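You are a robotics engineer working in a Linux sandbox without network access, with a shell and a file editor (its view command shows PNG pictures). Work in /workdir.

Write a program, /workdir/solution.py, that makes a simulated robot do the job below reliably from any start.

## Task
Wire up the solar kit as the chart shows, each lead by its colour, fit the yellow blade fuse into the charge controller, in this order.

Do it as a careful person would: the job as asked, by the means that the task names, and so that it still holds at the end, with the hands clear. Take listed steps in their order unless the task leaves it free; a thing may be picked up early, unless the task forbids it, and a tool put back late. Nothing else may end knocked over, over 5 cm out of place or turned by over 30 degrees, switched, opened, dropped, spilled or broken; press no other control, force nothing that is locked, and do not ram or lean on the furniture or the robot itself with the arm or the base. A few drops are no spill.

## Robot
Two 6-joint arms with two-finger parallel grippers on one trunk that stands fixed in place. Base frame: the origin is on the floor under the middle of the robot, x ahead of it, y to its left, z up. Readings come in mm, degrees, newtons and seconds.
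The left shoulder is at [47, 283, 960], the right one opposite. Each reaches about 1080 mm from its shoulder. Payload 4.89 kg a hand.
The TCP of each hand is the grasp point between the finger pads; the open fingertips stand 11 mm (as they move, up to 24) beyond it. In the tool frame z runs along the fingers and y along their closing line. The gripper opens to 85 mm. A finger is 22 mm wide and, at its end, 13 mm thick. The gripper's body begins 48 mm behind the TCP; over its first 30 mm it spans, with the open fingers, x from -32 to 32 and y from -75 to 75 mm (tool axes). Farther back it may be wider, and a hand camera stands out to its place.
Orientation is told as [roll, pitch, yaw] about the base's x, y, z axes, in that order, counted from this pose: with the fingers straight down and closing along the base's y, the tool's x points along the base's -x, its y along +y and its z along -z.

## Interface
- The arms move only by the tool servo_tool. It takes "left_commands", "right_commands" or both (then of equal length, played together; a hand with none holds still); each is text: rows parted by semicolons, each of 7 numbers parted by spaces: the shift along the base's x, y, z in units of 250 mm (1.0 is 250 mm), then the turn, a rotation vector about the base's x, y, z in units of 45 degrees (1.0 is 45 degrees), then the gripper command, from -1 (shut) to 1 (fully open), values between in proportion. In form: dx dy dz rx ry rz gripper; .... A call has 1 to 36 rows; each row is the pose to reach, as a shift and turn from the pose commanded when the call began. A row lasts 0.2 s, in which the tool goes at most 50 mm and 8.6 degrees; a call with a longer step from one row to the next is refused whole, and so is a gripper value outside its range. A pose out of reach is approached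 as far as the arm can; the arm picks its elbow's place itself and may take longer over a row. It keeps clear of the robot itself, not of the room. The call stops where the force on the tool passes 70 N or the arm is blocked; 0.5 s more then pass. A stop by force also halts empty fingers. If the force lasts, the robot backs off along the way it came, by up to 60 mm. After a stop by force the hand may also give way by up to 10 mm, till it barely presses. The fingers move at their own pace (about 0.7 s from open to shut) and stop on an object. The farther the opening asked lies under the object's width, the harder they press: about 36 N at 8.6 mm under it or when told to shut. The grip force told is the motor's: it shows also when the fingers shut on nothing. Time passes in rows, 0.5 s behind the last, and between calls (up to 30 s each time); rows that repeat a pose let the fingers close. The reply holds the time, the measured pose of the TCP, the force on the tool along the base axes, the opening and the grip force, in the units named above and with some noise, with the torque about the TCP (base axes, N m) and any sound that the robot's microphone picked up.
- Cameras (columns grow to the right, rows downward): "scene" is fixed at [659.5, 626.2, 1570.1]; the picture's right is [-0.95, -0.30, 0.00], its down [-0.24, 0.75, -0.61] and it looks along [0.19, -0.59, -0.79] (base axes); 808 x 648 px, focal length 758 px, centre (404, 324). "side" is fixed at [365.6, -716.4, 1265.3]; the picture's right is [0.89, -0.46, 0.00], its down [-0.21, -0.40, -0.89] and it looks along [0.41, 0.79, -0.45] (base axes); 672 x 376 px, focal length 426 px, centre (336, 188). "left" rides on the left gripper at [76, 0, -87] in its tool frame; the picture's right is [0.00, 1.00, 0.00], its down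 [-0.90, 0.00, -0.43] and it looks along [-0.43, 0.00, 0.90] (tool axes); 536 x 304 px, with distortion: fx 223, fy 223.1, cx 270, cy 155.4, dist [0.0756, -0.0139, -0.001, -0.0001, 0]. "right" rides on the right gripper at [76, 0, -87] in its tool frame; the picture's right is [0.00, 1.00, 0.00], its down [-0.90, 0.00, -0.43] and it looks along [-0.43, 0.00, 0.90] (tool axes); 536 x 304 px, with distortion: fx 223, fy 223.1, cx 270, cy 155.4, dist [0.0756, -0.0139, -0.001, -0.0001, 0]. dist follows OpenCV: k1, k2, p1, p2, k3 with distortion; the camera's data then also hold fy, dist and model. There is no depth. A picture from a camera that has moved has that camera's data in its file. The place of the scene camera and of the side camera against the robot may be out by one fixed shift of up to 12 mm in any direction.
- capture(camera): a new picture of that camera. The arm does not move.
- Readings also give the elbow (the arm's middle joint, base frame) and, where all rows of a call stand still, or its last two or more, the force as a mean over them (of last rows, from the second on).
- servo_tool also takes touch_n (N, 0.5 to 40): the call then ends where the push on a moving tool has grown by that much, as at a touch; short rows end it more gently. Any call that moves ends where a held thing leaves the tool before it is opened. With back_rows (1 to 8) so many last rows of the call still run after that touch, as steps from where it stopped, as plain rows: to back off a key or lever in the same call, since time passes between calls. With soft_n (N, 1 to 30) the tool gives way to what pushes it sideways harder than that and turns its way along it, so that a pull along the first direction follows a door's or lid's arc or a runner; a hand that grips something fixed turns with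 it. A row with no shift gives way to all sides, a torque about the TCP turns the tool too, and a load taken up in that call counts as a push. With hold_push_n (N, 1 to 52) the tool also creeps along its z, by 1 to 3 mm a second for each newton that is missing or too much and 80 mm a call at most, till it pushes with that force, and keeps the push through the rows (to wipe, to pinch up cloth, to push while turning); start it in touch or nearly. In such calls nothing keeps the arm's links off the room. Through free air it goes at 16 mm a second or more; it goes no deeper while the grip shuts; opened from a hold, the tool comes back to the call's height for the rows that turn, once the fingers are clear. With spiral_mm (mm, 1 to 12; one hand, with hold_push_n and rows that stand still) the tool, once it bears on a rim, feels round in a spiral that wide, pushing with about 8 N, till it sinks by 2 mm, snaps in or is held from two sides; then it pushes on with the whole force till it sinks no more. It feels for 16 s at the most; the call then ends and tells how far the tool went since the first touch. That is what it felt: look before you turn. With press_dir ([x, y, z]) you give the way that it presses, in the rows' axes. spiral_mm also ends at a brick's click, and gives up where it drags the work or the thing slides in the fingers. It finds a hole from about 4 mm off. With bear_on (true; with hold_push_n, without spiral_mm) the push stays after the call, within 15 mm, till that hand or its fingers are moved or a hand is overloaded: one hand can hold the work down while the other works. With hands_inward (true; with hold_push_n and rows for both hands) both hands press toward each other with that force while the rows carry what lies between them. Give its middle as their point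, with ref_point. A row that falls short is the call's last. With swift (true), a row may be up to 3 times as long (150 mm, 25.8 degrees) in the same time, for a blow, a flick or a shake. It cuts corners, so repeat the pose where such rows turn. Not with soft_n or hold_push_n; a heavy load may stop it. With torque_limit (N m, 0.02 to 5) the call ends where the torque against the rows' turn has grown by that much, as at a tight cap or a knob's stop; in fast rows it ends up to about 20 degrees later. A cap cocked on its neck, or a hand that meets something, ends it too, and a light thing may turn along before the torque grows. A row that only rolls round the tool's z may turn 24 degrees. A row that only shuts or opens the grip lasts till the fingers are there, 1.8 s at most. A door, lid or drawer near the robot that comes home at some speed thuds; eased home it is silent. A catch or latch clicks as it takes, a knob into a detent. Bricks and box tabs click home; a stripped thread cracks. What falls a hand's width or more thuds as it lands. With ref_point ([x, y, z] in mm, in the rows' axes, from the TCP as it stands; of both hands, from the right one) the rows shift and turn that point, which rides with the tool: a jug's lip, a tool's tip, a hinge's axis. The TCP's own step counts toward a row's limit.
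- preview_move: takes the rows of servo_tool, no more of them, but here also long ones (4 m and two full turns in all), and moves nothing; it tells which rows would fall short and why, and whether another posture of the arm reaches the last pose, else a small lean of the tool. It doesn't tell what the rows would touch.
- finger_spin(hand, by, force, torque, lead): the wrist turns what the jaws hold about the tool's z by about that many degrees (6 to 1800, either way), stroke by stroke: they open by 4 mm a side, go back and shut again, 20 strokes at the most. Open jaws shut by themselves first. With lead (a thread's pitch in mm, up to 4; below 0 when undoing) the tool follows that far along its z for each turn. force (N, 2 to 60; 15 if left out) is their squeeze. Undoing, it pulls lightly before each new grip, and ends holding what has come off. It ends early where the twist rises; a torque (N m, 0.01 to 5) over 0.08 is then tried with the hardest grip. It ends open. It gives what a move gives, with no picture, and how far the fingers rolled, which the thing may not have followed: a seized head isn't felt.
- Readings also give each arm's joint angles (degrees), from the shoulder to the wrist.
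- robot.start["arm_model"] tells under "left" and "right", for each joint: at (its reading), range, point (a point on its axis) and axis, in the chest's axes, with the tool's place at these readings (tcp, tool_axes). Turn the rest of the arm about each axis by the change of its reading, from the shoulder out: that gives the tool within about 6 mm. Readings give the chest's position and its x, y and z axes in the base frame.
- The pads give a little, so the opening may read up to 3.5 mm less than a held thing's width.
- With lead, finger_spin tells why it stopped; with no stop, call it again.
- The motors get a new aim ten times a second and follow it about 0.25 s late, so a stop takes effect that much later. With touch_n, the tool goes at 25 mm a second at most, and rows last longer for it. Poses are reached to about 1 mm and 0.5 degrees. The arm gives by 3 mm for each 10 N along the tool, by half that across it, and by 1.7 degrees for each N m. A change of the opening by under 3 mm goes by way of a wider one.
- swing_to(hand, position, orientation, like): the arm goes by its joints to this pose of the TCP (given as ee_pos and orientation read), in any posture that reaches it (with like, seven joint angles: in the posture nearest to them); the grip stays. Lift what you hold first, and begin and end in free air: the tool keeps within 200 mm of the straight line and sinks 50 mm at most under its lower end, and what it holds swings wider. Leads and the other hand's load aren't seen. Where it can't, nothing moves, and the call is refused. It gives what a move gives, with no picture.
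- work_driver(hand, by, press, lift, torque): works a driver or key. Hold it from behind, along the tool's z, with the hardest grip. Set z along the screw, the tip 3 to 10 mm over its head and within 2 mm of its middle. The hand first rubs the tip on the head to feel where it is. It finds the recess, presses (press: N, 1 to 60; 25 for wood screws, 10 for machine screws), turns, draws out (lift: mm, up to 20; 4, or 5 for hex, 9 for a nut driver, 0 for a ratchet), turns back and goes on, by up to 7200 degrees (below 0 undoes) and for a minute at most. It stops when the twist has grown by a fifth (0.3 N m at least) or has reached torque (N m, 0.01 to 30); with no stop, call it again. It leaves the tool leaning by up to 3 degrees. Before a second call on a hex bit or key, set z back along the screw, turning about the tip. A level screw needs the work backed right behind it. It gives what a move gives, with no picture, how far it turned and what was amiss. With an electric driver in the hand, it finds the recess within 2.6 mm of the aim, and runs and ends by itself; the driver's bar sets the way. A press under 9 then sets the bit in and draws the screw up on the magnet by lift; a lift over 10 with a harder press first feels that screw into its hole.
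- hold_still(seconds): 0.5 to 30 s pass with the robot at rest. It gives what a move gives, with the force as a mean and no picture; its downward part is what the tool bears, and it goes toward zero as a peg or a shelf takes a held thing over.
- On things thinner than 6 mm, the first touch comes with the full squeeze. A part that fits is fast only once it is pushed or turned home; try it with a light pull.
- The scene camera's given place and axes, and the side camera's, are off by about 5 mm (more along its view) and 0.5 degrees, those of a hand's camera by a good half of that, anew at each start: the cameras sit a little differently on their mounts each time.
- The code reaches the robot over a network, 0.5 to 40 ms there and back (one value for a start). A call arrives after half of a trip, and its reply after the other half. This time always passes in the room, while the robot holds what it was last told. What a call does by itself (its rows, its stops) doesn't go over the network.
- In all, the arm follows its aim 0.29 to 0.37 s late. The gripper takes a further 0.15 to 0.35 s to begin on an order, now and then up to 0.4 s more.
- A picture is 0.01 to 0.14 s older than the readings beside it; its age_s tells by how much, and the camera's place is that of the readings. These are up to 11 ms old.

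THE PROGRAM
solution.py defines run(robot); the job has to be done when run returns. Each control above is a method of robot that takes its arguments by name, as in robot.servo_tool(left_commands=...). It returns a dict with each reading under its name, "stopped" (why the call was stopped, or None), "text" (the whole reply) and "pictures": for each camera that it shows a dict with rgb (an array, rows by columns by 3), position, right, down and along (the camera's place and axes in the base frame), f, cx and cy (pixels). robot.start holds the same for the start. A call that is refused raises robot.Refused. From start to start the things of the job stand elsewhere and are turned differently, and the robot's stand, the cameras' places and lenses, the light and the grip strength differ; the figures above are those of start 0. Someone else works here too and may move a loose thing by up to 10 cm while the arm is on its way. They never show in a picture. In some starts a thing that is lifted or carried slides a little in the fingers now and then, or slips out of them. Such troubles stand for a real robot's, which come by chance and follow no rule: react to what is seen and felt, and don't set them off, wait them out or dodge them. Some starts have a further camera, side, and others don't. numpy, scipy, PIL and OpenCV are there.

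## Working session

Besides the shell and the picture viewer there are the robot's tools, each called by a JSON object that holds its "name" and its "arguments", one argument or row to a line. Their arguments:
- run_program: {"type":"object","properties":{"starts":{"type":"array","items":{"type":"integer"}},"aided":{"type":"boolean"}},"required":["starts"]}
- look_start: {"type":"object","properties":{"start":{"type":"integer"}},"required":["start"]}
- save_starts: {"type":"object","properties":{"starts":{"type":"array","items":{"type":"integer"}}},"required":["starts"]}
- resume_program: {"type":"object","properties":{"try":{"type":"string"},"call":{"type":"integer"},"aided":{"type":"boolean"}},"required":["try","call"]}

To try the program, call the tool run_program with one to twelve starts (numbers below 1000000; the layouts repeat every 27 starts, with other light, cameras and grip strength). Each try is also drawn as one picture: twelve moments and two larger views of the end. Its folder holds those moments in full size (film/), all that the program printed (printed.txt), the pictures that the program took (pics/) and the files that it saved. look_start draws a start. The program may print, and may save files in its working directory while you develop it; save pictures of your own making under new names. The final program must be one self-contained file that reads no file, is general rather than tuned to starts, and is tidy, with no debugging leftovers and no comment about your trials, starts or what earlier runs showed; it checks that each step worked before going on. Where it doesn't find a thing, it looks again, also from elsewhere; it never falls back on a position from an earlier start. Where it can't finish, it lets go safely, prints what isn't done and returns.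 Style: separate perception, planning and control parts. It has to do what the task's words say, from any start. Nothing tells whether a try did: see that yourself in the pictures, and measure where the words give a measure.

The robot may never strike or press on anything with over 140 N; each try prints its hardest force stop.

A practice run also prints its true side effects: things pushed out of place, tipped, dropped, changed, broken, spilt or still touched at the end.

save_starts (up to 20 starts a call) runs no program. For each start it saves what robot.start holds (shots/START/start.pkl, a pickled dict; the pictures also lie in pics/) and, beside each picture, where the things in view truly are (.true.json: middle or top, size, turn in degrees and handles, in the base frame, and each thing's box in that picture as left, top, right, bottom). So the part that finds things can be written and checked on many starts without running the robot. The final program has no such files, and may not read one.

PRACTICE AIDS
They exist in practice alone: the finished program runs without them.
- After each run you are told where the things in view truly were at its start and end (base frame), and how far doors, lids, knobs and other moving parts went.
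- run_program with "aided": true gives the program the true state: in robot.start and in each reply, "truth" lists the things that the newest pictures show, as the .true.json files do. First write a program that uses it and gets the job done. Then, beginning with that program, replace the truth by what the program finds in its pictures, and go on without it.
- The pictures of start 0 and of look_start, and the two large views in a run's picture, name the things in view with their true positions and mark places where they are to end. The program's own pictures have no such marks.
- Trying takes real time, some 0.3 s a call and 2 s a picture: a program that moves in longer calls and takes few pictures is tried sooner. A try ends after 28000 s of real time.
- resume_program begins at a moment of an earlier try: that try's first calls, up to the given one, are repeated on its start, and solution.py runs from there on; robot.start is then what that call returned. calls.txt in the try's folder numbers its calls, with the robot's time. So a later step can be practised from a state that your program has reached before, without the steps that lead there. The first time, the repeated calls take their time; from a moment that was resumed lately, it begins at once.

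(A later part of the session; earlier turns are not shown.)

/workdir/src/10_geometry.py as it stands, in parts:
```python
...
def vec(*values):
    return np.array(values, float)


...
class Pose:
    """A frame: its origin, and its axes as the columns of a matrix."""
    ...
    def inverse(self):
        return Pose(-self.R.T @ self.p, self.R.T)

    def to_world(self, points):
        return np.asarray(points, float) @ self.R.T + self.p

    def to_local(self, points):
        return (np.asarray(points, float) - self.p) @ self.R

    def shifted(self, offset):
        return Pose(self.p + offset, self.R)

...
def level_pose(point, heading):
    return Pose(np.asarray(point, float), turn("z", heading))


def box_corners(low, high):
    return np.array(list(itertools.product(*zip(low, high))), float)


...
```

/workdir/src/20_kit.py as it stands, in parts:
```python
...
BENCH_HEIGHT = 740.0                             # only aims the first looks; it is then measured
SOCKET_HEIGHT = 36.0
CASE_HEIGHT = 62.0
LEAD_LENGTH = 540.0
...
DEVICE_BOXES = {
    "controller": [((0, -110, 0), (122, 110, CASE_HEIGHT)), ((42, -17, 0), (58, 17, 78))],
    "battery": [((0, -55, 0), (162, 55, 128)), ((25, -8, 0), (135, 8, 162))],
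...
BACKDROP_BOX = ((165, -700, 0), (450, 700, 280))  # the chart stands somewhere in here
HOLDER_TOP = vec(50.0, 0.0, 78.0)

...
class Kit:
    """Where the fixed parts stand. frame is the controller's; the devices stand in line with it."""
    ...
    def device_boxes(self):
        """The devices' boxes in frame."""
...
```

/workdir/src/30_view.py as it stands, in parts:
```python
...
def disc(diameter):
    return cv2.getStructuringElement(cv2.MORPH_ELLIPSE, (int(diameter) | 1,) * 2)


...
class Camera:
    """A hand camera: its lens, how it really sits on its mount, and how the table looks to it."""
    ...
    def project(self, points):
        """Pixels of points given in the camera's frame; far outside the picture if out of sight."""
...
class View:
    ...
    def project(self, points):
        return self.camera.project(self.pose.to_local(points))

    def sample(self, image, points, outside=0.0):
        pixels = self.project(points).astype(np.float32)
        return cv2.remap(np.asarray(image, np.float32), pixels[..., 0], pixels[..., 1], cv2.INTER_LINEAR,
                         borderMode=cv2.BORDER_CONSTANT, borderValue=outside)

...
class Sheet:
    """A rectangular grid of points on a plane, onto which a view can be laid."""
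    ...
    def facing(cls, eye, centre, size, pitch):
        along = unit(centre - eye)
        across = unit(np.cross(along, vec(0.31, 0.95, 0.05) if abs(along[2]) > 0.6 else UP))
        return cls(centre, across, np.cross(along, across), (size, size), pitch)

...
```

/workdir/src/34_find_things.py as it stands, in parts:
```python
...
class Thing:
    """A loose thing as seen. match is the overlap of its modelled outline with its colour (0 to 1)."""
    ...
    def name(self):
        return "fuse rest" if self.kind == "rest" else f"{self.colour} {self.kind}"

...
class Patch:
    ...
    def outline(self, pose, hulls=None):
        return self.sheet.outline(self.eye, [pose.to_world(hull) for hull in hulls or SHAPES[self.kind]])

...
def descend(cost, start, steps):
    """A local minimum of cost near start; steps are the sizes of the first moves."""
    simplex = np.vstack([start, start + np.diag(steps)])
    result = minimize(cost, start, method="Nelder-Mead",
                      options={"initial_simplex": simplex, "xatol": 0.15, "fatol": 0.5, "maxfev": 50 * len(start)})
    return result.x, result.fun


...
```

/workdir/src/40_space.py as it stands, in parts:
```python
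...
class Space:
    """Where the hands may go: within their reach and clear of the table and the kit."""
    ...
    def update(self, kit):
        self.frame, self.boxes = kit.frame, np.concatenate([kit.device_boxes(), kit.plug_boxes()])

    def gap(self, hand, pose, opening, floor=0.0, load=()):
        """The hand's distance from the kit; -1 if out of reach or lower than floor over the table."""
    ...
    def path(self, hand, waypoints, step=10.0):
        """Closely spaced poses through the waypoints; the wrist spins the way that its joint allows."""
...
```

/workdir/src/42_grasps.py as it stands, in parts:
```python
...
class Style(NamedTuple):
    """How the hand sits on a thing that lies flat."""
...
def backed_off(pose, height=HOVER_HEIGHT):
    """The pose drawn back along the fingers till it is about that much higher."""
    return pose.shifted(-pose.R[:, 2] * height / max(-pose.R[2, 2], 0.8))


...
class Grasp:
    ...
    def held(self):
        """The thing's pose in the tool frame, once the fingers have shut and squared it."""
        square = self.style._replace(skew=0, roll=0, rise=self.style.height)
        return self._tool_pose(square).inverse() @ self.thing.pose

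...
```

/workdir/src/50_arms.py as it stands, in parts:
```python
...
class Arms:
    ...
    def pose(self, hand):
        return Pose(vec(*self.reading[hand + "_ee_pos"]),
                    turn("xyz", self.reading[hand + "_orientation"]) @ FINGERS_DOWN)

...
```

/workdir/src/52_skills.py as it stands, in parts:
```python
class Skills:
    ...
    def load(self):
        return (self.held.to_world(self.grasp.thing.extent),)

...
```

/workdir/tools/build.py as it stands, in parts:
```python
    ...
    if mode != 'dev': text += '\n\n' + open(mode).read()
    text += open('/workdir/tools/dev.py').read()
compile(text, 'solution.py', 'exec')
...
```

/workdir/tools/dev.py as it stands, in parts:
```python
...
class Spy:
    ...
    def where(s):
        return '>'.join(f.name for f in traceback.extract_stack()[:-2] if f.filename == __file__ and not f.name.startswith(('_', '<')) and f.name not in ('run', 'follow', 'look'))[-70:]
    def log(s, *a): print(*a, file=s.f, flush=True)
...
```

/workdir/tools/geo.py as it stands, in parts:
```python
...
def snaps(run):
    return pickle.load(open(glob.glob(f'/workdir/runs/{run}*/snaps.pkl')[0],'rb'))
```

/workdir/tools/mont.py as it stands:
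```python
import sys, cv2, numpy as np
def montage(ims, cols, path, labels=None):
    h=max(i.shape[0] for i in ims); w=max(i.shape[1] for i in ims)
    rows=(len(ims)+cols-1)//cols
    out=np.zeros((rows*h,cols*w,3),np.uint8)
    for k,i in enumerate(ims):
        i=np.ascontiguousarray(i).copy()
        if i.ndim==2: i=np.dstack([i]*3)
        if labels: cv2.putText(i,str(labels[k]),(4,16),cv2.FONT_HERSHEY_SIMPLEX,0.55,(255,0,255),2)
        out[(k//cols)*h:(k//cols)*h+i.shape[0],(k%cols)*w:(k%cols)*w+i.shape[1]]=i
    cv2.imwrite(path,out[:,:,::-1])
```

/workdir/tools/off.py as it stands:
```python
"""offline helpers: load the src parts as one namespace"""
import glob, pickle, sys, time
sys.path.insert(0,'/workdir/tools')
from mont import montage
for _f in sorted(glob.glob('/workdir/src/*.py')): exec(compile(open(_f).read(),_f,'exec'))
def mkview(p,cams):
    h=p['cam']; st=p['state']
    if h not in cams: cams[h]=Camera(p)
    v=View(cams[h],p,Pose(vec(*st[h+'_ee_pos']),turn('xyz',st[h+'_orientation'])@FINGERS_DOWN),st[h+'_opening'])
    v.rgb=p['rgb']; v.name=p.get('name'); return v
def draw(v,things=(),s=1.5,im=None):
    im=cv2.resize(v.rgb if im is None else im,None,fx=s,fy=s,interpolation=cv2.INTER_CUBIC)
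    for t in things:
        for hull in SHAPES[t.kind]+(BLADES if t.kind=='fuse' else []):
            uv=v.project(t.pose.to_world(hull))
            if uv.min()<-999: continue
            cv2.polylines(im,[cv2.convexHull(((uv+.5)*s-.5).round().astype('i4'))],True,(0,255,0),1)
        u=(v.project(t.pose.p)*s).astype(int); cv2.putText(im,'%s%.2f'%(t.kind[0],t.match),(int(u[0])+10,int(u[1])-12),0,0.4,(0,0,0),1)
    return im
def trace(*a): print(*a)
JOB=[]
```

View /workdir/runs/007_start17/film.png

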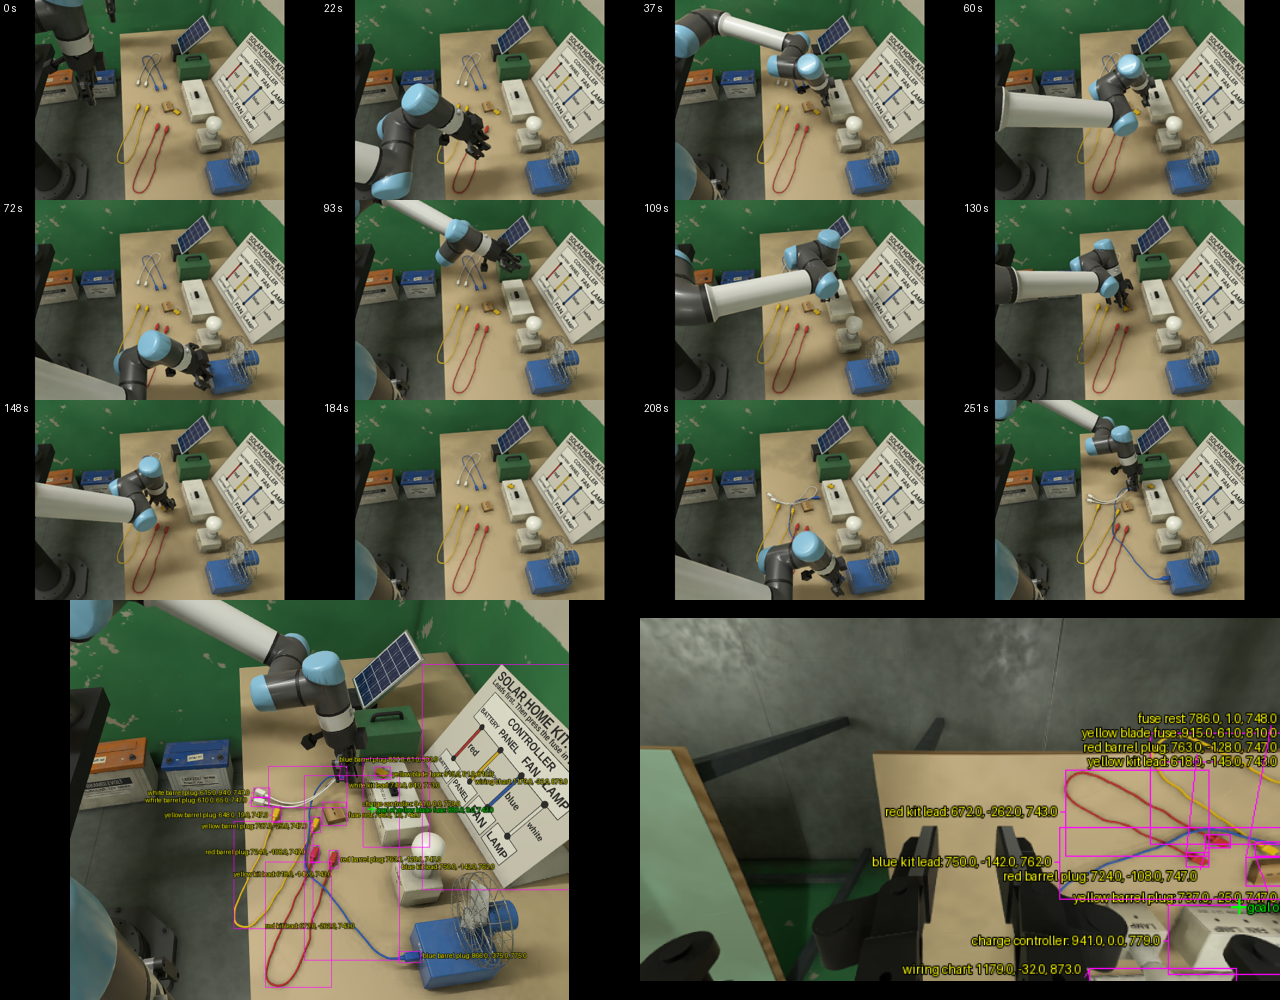

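```bash
cd /workdir; cat >> tools/off.py <<'E'
np.set_printoptions(precision=1,suppress=True,linewidth=190)
class Run:
    """views of a run, with the final calibration"""
    def __init__(s,name):
        s.dir=sorted(glob.glob(f'/workdir/runs/{name}'))[-1]; s.L=pickle.load(open(s.dir+'/snaps.pkl','rb')); s.cams={}
        for p in s.L:
            if p['cam'] not in s.cams: s.cams[p['cam']]=Camera(p)
            c=s.cams[p['cam']]
            if 'mount' in p: c.mount=Pose(*p['mount']); c.table_tint=p['tint']
        s.start=int(s.dir.split('start')[-1])
    def view(s,i): return mkview(s.L[i],s.cams)
    def kit(s,i=-1):
        k=next(p['kit'] for p in s.L[i:] if 'kit' in p); return Kit(Pose(k[0],k[1]),dict(k[2]),dict(k[3]),k[4])
    def named(s,n): return [i for i,p in enumerate(s.L) if n in p['name']]
    def truth(s,i,n): return [np.array(t['centre']) for t in s.L[i]['truth'] or [] if n in t['name']]
    def space(s,i=-1):
        sp=Space(pickle.load(open('/workdir/shots/0/start.pkl','rb'))); sp.update(s.kit(i)); return sp
def boxes(v,kit,s=1.5,bx=None):
    im=cv2.resize(v.rgb,None,fx=s,fy=s,interpolation=cv2.INTER_CUBIC)
    for lo,hi in (kit.device_boxes() if bx is None else bx):
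        if hi[1]-lo[1]>1000: continue
        C=box_corners(lo,hi)
        for i,j in itertools.combinations(range(8),2):
            if bin(i^j).count('1')==1:
                uv=v.project(kit.frame.to_world(np.linspace(C[i],C[j],8)))
                if uv.min()>-999: cv2.polylines(im,[(((uv+.5)*s-.5)*16).round().astype('i4')],False,(255,0,255),1,cv2.LINE_AA,4)
    return im
E
cat > tmp/h.py <<'E'
exec(open('/workdir/tools/off.py').read())
for n in (15,13,17,5):
    r=Run(f'007_start{n}'); kit=r.kit(); V=[r.view(i) for i in r.named('find_kit>view')+r.named('find>view')[:2]]
    P=[]
    for v in V:
        c=kit.frame.to_world((50,0,72))
        if not (10<v.project(c)[1]<290): continue
        sh=Sheet.facing(v.pose.p,c,60,0.5); b=np.exp(v.sample(v.bright,sh.points)); kn=1-v.sample(cv2.dilate(v.fingers.astype('u1'),disc(7)),sh.points,1)
        if kn[30:-30,30:-30].mean()<0.97: continue
        lo,hi=np.percentile(b[kn>.9],[4,70]); P.append((v,sh,np.clip((hi*.85-b)/(hi*.85-lo*1.3),0,1),kn))
    def cost(x): return sum((kn*sh.outline(v.pose.p,[kit.frame.to_world(box_corners((x[0]-x[2]/2,x[1]-x[3]/2,x[4]),(x[0]+x[2]/2,x[1]+x[3]/2,x[5])))])*(1-2*m)).sum() for v,sh,m,kn in P)/4
    x=vec(50,0,14,33,64,78)
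    for _ in range(3): x,f=descend(cost,x,np.ones(6)*1.5)
    print(n,len(P),x,kit.frame.p)
    for i in r.named('look_at_hold'):
        v=r.view(i); T=min(r.truth(i,'plug'),key=lambda p:np.linalg.norm(p-v.tool.p)); print(' held truth',v.tool.to_local(T))
th=Thing('plug','blue',level_pose([800,0,747],0),1)
for st in [(0,0,25,0,-2,14,1.5),(0,0,15,10,-2,14,1.5)]: print(Grasp('left',th,Style(*st)).held.p)
ims=[]
r=Run('007_start15'); kit=r.kit()
for i in r.named('_locate_sockets')[:6]: ims.append(boxes(r.view(i),kit,1.0)[::-1,::-1])
montage(ims,3,'tmp/a.png')
r=Run('007_start17'); i=r.named('close_in')[0]; sp=r.space(i); kit=r.kit(i)
th=Thing('fuse','yellow',level_pose([826.5,-37.2,745.7],34),1); g=Grasp('right',th,Style(270,0,25,0,-1,12,5.6))
a=backed_off(g.pose); b=backed_off(level_pose([909.1,-57.9,806.1],40)@g.held.inverse()); load=(g.held.to_world(th.extent),)
print([round(sp.gap('right',p,29,-9,load),1) for p in sp.path('right',[a,b])])
print([round(sp.gap('right',p,29,-9,load),1) for p in sp.path('right',[a,a.shifted(vec(-40,0,30)),b.shifted(vec(-40,0,30)),b])])
E
python3 tmp/h.py
```

```text
15 6 [45.4 -0.1 15.1 32.8 67.4 78.1] [879.4   0.2 739.2]
 held truth [-3.5  0.2 24.2]
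13 7 [44.7  0.5 15.1 33.1 67.9 78.3] [879.7  99.4 739.5]
17 7 [45.9 -0.4 14.9 33.  66.9 77.7] [879.3   0.2 739.6]
 held truth [-2.2 -1.  26.2]
5 7 [45.2  0.2 15.  33.1 67.3 78.1] [879.7   0.1 739.3]
[-2.2  0.  24.4]
[-1.7  0.  25.6]Traceback (most recent call last):
  File "/workdir/tmp/h.py", line 22, in <module>
    montage(ims,3,'tmp/a.png')
    ~~~~~~~^^^^^^^^^^^^^^^^^^^
  File "/workdir/tools/mont.py", line 3, in montage
    h=max(i.shape[0] for i in ims); w=max(i.shape[1] for i in ims)
ValueError: max() iterable argument is empty
```

View /workdir/tmp/a.png

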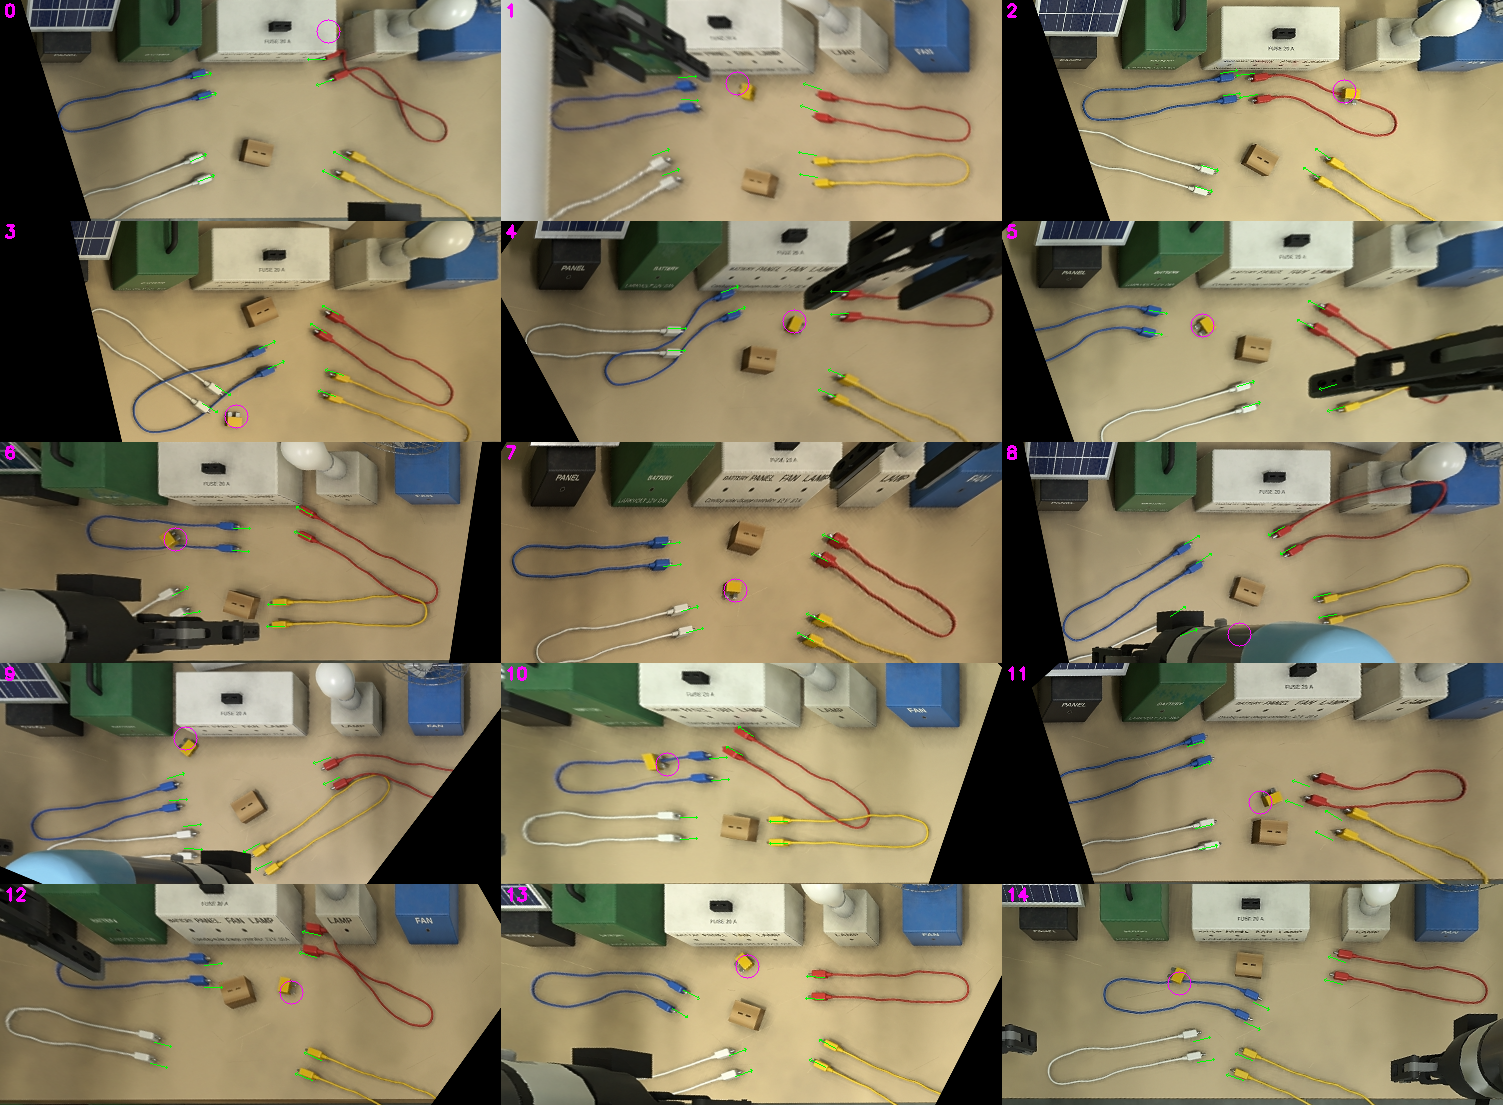

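```bash
cd /workdir; python3 - <<'E'
def sub(p,a,b,n=1):
    s=open(p).read(); assert a in s,(p,a); open(p,'w').write(s.replace(a,b,n))
sub('src/20_kit.py','SOCKET_HEIGHT = 36.0\nCASE_HEIGHT = 62.0','SOCKET_HEIGHT = 35.5\nCASE_HEIGHT = 65.7')
sub('src/20_kit.py','((42, -17, 0), (58, 17, 78))','((37.5, -16.5, 0), (53, 16.5, 77.6))')
sub('src/20_kit.py','vec(50.0, 0.0, 78.0)','vec(45.3, 0.0, 77.6)')
sub('tools/dev.py',"not f.name.startswith(('_', '<')) and f.name not in ('run', 'follow', 'look'))[-70:]","not f.name.startswith('<') and f.name not in ('run', '_run', '_call', 'follow', 'look', 'wire', 'handle', 'connect', 'prepare', 'work_at', 'hold'))[-50:]")
s=open('tmp/h.py').read()
s="exec(open('/workdir/tools/off.py').read())\n"+s[s.index('ims=[]'):].replace("r.named('_locate_sockets')[:6]","range(13,19)")
open('tmp/h.py','w').write(s)
E
python3 tmp/h.py; grep -c . runs/007_start15/trace.txt; grep pic runs/007_start15/trace.txt | sed -n 14,22p
```

```text
[40.0, 34.3, 30.4, 25.5, 23.0, 23.2, 24.8, 29.3, 34.8, 39.2, 41.8, 45.5]
[40.0, 49.0, 58.4, 67.9, 77.6, 184.9, 83.2, 78.8, 75.2, 72.7, 71.2, 70.9, 71.2, 86.5, 85.5, 201.9, 200.2, 191.3, 69.1, 61.0, 53.1, 45.5]
111
#30 pic 13 right prepare>find_kit>view
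#32 pic 14 right prepare>find_kit>view
#34 pic 15 right prepare>find_kit>view
#36 pic 16 left prepare>find_kit>view
#38 pic 17 left prepare>find_kit>view
#40 pic 18 left prepare>find_kit>view
#42 pic 19 left prepare>read_wiring>view
#44 pic 20 left prepare>take_stock>view
#46 pic 21 right prepare>take_stock>view
```

```bash
cd /workdir && ls -la . src tools && wc -l src/*.py
```

```text
.:
total 136
drwxr-xr-x 10 agent agent  4096 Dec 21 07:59 .
drwxr-xr-x 22 root  root   4096 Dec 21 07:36 ..
drwxr-xr-x  2 agent agent  4096 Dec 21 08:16 exp
drwxr-xr-x  2 agent agent  4096 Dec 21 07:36 pics
drwxr-xr-x 19 agent agent  4096 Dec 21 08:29 runs
drwxr-xr-x 42 agent agent  4096 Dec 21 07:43 shots
-rw-r--r--  1 agent agent 91819 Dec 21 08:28 solution.py
drwxr-xr-x  2 agent agent  4096 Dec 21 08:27 src
drwxr-xr-x  3 agent agent  4096 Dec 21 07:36 start0
drwxr-xr-x  2 agent agent  4096 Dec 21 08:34 tmp
drwxr-xr-x  2 agent agent  4096 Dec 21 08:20 tools

src:
total 120
drwxr-xr-x  2 agent agent  4096 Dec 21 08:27 .
drwxr-xr-x 10 agent agent  4096 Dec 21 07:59 ..
-rw-r--r--  1 agent agent   535 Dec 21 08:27 00_head.py
-rw-r--r--  1 agent agent  2329 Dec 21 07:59 10_geometry.py
-rw-r--r--  1 agent agent  5133 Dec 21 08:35 20_kit.py
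-rw-r--r--  1 agent agent  8343 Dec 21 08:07 30_view.py
-rw-r--r--  1 agent agent 10412 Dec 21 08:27 32_find_kit.py
-rw-r--r--  1 agent agent  8389 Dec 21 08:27 34_find_things.py
-rw-r--r--  1 agent agent  3972 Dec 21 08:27 36_close_up.py
-rw-r--r--  1 agent agent  7995 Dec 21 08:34 40_space.py
-rw-r--r--  1 agent agent  6358 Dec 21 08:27 42_grasps.py
-rw-r--r--  1 agent agent  7659 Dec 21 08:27 44_plans.py
-rw-r--r--  1 agent agent  6759 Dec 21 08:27 50_arms.py
-rw-r--r--  1 agent agent  7427 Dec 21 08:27 52_skills.py
-rw-r--r--  1 agent agent 13983 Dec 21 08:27 60_job.py

tools:
total 32
drwxr-xr-x  2 agent agent 4096 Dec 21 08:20 .
drwxr-xr-x 10 agent agent 4096 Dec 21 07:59 ..
-rw-r--r--  1 agent agent  520 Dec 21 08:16 build.py
-rw-r--r--  1 agent agent 2664 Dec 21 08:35 dev.py
-rw-r--r--  1 agent agent 1157 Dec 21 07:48 geo.py
-rw-r--r--  1 agent agent  549 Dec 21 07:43 mont.py
-rw-r--r--  1 agent agent 2628 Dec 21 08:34 off.py
-rw-r--r--  1 agent agent  731 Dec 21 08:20 pics.py
   18 src/00_head.py
   89 src/10_geometry.py
  109 src/20_kit.py
  165 src/30_view.py
  201 src/32_find_kit.py
  174 src/34_find_things.py
   75 src/36_close_up.py
  150 src/40_space.py
  122 src/42_grasps.py
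  140 src/44_plans.py
  135 src/50_arms.py
  158 src/52_skills.py
  289 src/60_job.py
 1825 total
```

```bash
cd /workdir && cat src/00_head.py src/10_geometry.py src/20_kit.py src/30_view.py
```

```text
"""Wire the solar kit as its chart shows, then fit the blade fuse.

Units are mm, degrees, newtons and seconds. Positions are in the robot's base frame.
The file has five parts: geometry, perception, planning, control and the job itself.
"""
import functools
import heapq
import itertools
import math
from dataclasses import dataclass, field, replace
from typing import NamedTuple

import cv2
import numpy as np
from scipy import ndimage
from scipy.optimize import least_squares, minimize
from scipy.spatial.transform import Rotation


# ======================================================================================
# Geometry
# ======================================================================================

HANDS = ("left", "right")
UP = np.array([0.0, 0.0, 1.0])
FINGERS_DOWN = np.diag([-1.0, 1.0, -1.0])


class Setback(Exception):
    """A step did not work out; the caller may look again and retry."""


def vec(*values):
    return np.array(values, float)


def unit(v):
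    return v / np.maximum(np.linalg.norm(v, axis=-1, keepdims=True), 1e-9)


def wrap(angle):
    return (angle + 180.0) % 360.0 - 180.0


def heading_vector(heading):
    return vec(math.cos(math.radians(heading)), math.sin(math.radians(heading)), 0.0)


def heading_of(v):
    return math.degrees(math.atan2(v[1], v[0]))


def turn(axis, angle):
    return Rotation.from_euler(axis, angle, degrees=True).as_matrix()


def from_rotvec(rotvec):
    return Rotation.from_rotvec(rotvec, degrees=True).as_matrix()


def to_rotvec(matrix):
    return Rotation.from_matrix(matrix).as_rotvec(degrees=True)


def tool_axes(heading, tilt=0.0, roll=0.0):
    """Fingers lean toward the heading by tilt and to its left by roll; the camera rides behind."""
    return turn("z", heading) @ turn("x", roll) @ turn("y", -tilt) @ FINGERS_DOWN


@dataclass
class Pose:
    """A frame: its origin, and its axes as the columns of a matrix."""
    p: np.ndarray
    R: np.ndarray

    def __matmul__(self, other):
        return Pose(self.p + self.R @ other.p, self.R @ other.R)

    def inverse(self):
        return Pose(-self.R.T @ self.p, self.R.T)

    def to_world(self, points):
        return np.asarray(points, float) @ self.R.T + self.p

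    def to_local(self, points):
        return (np.asarray(points, float) - self.p) @ self.R

    def shifted(self, offset):
        return Pose(self.p + offset, self.R)

    @property
    def heading(self):
        return heading_of(self.R[:, 0])


def level_pose(point, heading):
    return Pose(np.asarray(point, float), turn("z", heading))


def box_corners(low, high):
    return np.array(list(itertools.product(*zip(low, high))), float)


def fingertip_reach(opening):
    """How far the fingertips stand beyond the TCP; the four-bar fingers advance as they shut."""
    return math.sqrt(57.5 ** 2 - (opening / 2 - 5.7) ** 2) - 33.2


# --- What is known of the kit and of the hands: sizes, never places -------------------

PORTS = ("battery", "panel", "fan", "lamp")      # as labelled on chart and controller, left to right
PORT_OFFSETS = (75.0, 25.0, -25.0, -75.0)        # of the controller's sockets, from its middle
COLOURS = ("red", "yellow", "blue", "white")
BENCH_HEIGHT = 740.0                             # only aims the first looks; it is then measured
SOCKET_HEIGHT = 35.5
CASE_HEIGHT = 65.7
LEAD_LENGTH = 540.0

# Boxes (low corner, high corner). The origin is on the table under the middle of the device's
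# front; x runs into the device. The first box of each is its case.
DEVICE_BOXES = {
    "controller": [((0, -110, 0), (122, 110, CASE_HEIGHT)), ((37.5, -16.5, 0), (53, 16.5, 77.6))],
    "battery": [((0, -55, 0), (162, 55, 128)), ((25, -8, 0), (135, 8, 162))],
    "panel": [((0, -45, 0), (100, 45, CASE_HEIGHT)), ((18, -82, 62), (70, 82, 135)),
              ((60, -82, 100), (130, 82, 195)), ((120, -82, 160), (205, 82, 265))],
    "fan": [((0, -50, 0), (135, 50, CASE_HEIGHT)), ((42, -88, 70), (130, 88, 250))],
    "lamp": [((0, -40, 0), (80, 40, CASE_HEIGHT)), ((22, -20, 0), (62, 20, 130)),
             ((11, -18, 132), (73, 18, 178)), ((24, -31, 132), (60, 31, 178)), ((20, -22, 124), (64, 22, 187))],
}
BACKDROP_BOX = ((165, -700, 0), (450, 700, 280))  # the chart stands somewhere in here
HOLDER_TOP = vec(45.3, 0.0, 77.6)

PLUG_WIDTH = 14.0       # a plug's origin is the middle of its body; x points to its tip
PLUG_NOSE = 14.5
PLUG_TIP = 24.0
FUSE_WIDTH = 29.0       # the fuse's origin is the middle of its body; x points along its blades
FUSE_LENGTH = 19.0
FUSE_THICKNESS = 9.0
BLADE_LENGTH = 11.0
REST_SIZE = (44.0, 52.0, 16.0)

CAMERA_IN_TOOL = vec(76.0, 0.0, -87.0)
CLEAR_SIGHT = unit(vec(-0.28, 0.0, 0.96))        # tool axes: from the camera past the fingertips


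def rounded_box(size, radius):
    """Points whose hull is a box with chamfered edges."""
    half = np.array(size) / 2
    return np.vstack([box_corners(-(half - inset), half - inset) for inset in radius * (1 - np.eye(3))])


def rod(start, end, radius):
    """Points whose hull is a round rod along x."""
    angles = np.radians(np.arange(0, 360, 45))
    return np.array([(x, radius * math.cos(a), radius * math.sin(a)) for x in (start, end) for a in angles])


SHAPES = {
    "plug": [rounded_box((28.0, PLUG_WIDTH, PLUG_WIDTH), 1.3), rod(-24.0, -14.0, 3.7), rod(-32.0, -24.0, 2.2)],
    "fuse": [rounded_box((FUSE_LENGTH, FUSE_WIDTH, FUSE_THICKNESS), 0.2)],
    "rest": [rounded_box(REST_SIZE, 1.0)],
}
HALF_HEIGHT = {"plug": PLUG_WIDTH / 2, "fuse": FUSE_THICKNESS / 2, "rest": REST_SIZE[2] / 2}
BARREL = rod(14.0, PLUG_TIP, 3.0)
BLADES = [box_corners((FUSE_LENGTH / 2 + 1, y - 3.5, -0.4), (FUSE_LENGTH / 2 + BLADE_LENGTH - 1, y + 3.5, 0.4))
          for y in (-7.7, 7.7)]


def finger_boxes(opening):
    """Boxes in the tool frame that hold the fingers and their links."""
    inner, tip = opening / 2, fingertip_reach(opening)
    one_side = [((-11, inner, tip - 40), (11, inner + 13, tip)),
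                ((-20, inner - 1, tip - 75), (20, inner + 22, tip - 36)),
                ((-14, inner + 15, tip - 80), (14, inner + 42, tip - 38)),
                ((-14, 30, -95), (14, 70, tip - 62))]
    mirrored = [((lo[0], -hi[1], lo[2]), (hi[0], -lo[1], hi[2])) for lo, hi in one_side]
    return np.array(one_side + mirrored, float)


@dataclass
class Kit:
    """Where the fixed parts stand. frame is the controller's; the devices stand in line with it."""
    frame: Pose
    sockets: dict = field(default_factory=dict)   # (device, port) -> middle of the socket's mouth
    seated: dict = field(default_factory=dict)    # (device, port) -> colour of the plug in it
    table_front: float = -300.0                   # x of the table's near edge in frame

    @property
    def table(self):
        return self.frame.p[2]

    def device_boxes(self):
        """The devices' boxes in frame."""
        boxes = list(DEVICE_BOXES["controller"]) + [BACKDROP_BOX]
        for (device, _), mouth in self.sockets.items():
            if device != "controller":
                foot = self.frame.to_local(mouth) * vec(1, 1, 0)
                boxes += [np.add(box, foot) for box in DEVICE_BOXES[device]]
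        return np.array(boxes, float)

    def plug_boxes(self):
        """The seated plugs' boxes in frame, each with the stiff first stretch of its lead."""
        boxes = []
        for socket in self.seated:
            mouth = self.frame.to_local(self.sockets[socket])
            boxes += [(mouth + (-30, -8, -8), mouth + (0, 8, 8)), (mouth + (-48, -4, -5), mouth + (0, 4, 4))]
        return np.array(boxes, float).reshape(-1, 2, 3)

    def fuse_seat(self, heading):
        """The pose of the fuse when it is home in its holder; it fits either way round."""
        return self.frame @ Pose(HOLDER_TOP + FUSE_LENGTH / 2 * UP, turn("z", heading) @ turn("y", 90))

    def seat(self, socket):
        """The pose of a plug that is home in the socket."""
        return Pose(self.sockets[socket] - PLUG_NOSE * self.frame.R[:, 0], self.frame.R)


# ======================================================================================
# Perception
# ======================================================================================

def ramp(x, low, high):
    return np.clip((x - low) / (high - low), 0.0, 1.0)


def disc(diameter):
    return cv2.getStructuringElement(cv2.MORPH_ELLIPSE, (int(diameter) | 1,) * 2)


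def first_hit(origin, rays, boxes):
    """Distance along each ray to the nearest of the boxes; infinite where it misses them all."""
    inverse = (1.0 / np.where(np.abs(rays) < 1e-6, 1e-6, rays)).astype(np.float32)
    nearest = np.full(rays.shape[:-1], np.inf, np.float32)
    for low, high in (boxes - origin).astype(np.float32):
        a, b = low * inverse, high * inverse
        near, far = np.minimum(a, b), np.maximum(a, b)
        enter = np.maximum(np.maximum(near[..., 0], near[..., 1]), near[..., 2])
        leave = np.minimum(np.minimum(far[..., 0], far[..., 1]), far[..., 2])
        nearest = np.where((enter <= leave) & (leave > 0), np.minimum(nearest, enter), nearest)
    return nearest


def grown(boxes, margin):
    return boxes + np.array([[-margin], [margin]])


class Camera:
    """A hand camera: its lens, how it really sits on its mount, and how the table looks to it."""

    def __init__(self, picture):
        self.focal = vec(picture["f"], picture.get("fy", picture["f"]))
        self.centre = vec(picture["cx"], picture["cy"])
        self.dist = np.array(picture.get("dist", np.zeros(5)), float)
        self.mount = Pose(np.zeros(3), np.eye(3))
        self.table_tint = None
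        height, width = picture["rgb"].shape[:2]
        pixels = np.dstack(np.meshgrid(np.arange(width), np.arange(height))).reshape(-1, 1, 2)
        flat = cv2.undistortPoints((pixels - self.centre) / self.focal, np.eye(3), self.dist)
        self.rays = unit(np.dstack([flat.reshape(height, width, 2), np.ones((height, width))]))

    def project(self, points):
        """Pixels of points given in the camera's frame; far outside the picture if out of sight."""
        depth = np.maximum(points[..., 2], 1e-3)
        x, y = points[..., 0] / depth, points[..., 1] / depth
        r2 = x * x + y * y
        k1, k2, p1, p2, k3 = self.dist
        gain = 1 + r2 * (k1 + r2 * (k2 + r2 * k3))
        bent = np.stack([x * gain + 2 * p1 * x * y + p2 * (r2 + 2 * x * x),
                         y * gain + p1 * (r2 + 2 * y * y) + 2 * p2 * x * y], -1)
        return np.where(r2[..., None] < 2.5, bent * self.focal + self.centre, -1e4)


class View:
    """One picture with its colour layers. Tints are log colour ratios, less those of the table."""

    def __init__(self, camera, picture, tool, opening):
        self.camera, self.tool = camera, tool
        axes = np.column_stack([picture["right"], picture["down"], picture["along"]])
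        self.told = Pose(np.array(picture["position"], float), Rotation.from_matrix(axes).as_matrix())
        self.rays = camera.rays @ self.pose.R.T
        self.fingers = np.isfinite(first_hit(tool.to_local(self.pose.p), self.rays @ tool.R,
                                             grown(finger_boxes(opening), 1.0)))
        logs = np.log(picture["rgb"].astype(np.float32) + 6.0)
        self.bright = logs[..., 1]
        tint = cv2.GaussianBlur(np.dstack([logs[..., 0] - self.bright, logs[..., 2] - self.bright]), (0, 0), 0.7)
        if camera.table_tint is None:
            camera.table_tint = self._commonest_warm_tint(tint)
        tint -= camera.table_tint
        self.warm, self.cool = tint[..., 0], tint[..., 1]
        self.bare = (np.abs(self.warm) < 0.04) & (np.abs(self.cool) < 0.08) & ~self.fingers & (self.bright > 3.9)
        self.light = self.bright - self._table_brightness()
        self.layers = self._colour_layers()
        self._depths = {}

    @property
    def pose(self):
        return self.told @ self.camera.mount

    def _commonest_warm_tint(self, tint):
        """The table is the largest bright, warm-coloured surface in sight."""
        values = tint[~self.fingers & (self.bright > 4.2) & (tint[..., 0] - tint[..., 1] > 0.25)]
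        middle = np.median(values, axis=0)
        for radius in (0.15, 0.08, 0.05):
            middle = np.median(values[np.linalg.norm(values - middle, axis=1) < radius], axis=0)
        return middle

    def _table_brightness(self):
        """How bright the bare table is around each pixel, shadows included."""
        weight = self.bare.astype(np.float32)
        overall = float(np.median(self.bright[self.bare])) if self.bare.any() else 4.9
        total = cv2.blur(self.bright * weight, (41, 41)) + 0.01 * overall
        return total / (cv2.blur(weight, (41, 41)) + 0.01)

    def _colour_layers(self):
        """For each colour, how far each pixel belongs to it (0 to 1)."""
        warm, cool, light = self.warm, self.cool, self.light
        red = ramp(warm + 0.5 * np.minimum(cool, 0), 0.22, 0.5)
        blue = ramp(np.minimum(cool, 0.6 * cool - 0.7 * warm), 0.27, 0.47)
        yellow = ramp(-cool + 0.4 * np.minimum(light, 0), 0.25, 0.5) * ramp(warm, -0.25, -0.12) * (1 - red)
        vivid = cv2.dilate(np.maximum(red, blue), disc(5))
        grey = ramp(0.9 * cool - 0.45 * warm, 0.06, 0.15) * (1 - vivid)
        wood = ramp(0.55 * warm - 0.85 * cool, 0.05, 0.11) * ramp(warm, 0.02, 0.05)
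        wood *= 1 - cv2.dilate(np.maximum(red, yellow), disc(5))
        return {"red": red, "blue": blue, "yellow": yellow, "grey": grey, "wood": wood,
                "white": grey * ramp(light, -0.45, -0.15),
                "green": ramp(-warm - np.maximum(cool, 0), 0.15, 0.35),
                "black": ramp(-light, 0.55, 0.85) * (np.abs(warm) < 0.25)}

    def project(self, points):
        return self.camera.project(self.pose.to_local(points))

    def sample(self, image, points, outside=0.0):
        pixels = self.project(points).astype(np.float32)
        return cv2.remap(np.asarray(image, np.float32), pixels[..., 0], pixels[..., 1], cv2.INTER_LINEAR,
                         borderMode=cv2.BORDER_CONSTANT, borderValue=outside)

    def ray(self, pixel):
        return self.rays[int(round(pixel[1])), int(round(pixel[0]))]

    def depth_to(self, frame, boxes):
        """For each pixel, the distance to the nearest of the boxes, which are given in frame."""
        key = (frame.p.tobytes(), boxes.tobytes())
        if key not in self._depths:
            self._depths[key] = first_hit(frame.to_local(self.pose.p), self.rays @ frame.R, boxes)
        return self._depths[key]


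class Sheet:
    """A rectangular grid of points on a plane, onto which a view can be laid."""

    def __init__(self, centre, across, down, size, pitch):
        self.centre, self.across, self.down, self.pitch = np.asarray(centre, float), across, down, pitch
        self.shape = (int(size[1] / pitch) | 1, int(size[0] / pitch) | 1)
        self.middle = (vec(*self.shape[::-1]) - 1) / 2
        self.points = self.at(np.dstack(np.meshgrid(np.arange(self.shape[1]), np.arange(self.shape[0]))))

    @classmethod
    def facing(cls, eye, centre, size, pitch):
        along = unit(centre - eye)
        across = unit(np.cross(along, vec(0.31, 0.95, 0.05) if abs(along[2]) > 0.6 else UP))
        return cls(centre, across, np.cross(along, across), (size, size), pitch)

    def at(self, cells):
        offsets = (np.asarray(cells, float) - self.middle) * self.pitch
        return self.centre + offsets[..., :1] * self.across + offsets[..., 1:] * self.down

    def cells(self, points):
        offsets = points - self.centre
        return np.stack([offsets @ self.across, offsets @ self.down], -1) / self.pitch + self.middle

    def outline(self, eye, hulls, fine=3):
        """The share of each cell that convex bodies cover, as seen from the eye."""
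        normal = np.cross(self.across, self.down)
        canvas = np.zeros((self.shape[0] * fine, self.shape[1] * fine), np.uint8)
        for hull in hulls:
            rays = hull - eye
            cells = self.cells(eye + rays * ((self.centre - eye) @ normal / (rays @ normal))[:, None])
            corners = np.round(((cells + 0.5) * fine - 0.5) * 16).astype(np.int32)
            cv2.fillConvexPoly(canvas, cv2.convexHull(corners), 255, cv2.LINE_8, 4)
        return cv2.resize(canvas, self.shape[::-1], interpolation=cv2.INTER_AREA).astype(np.float32) / 255
```

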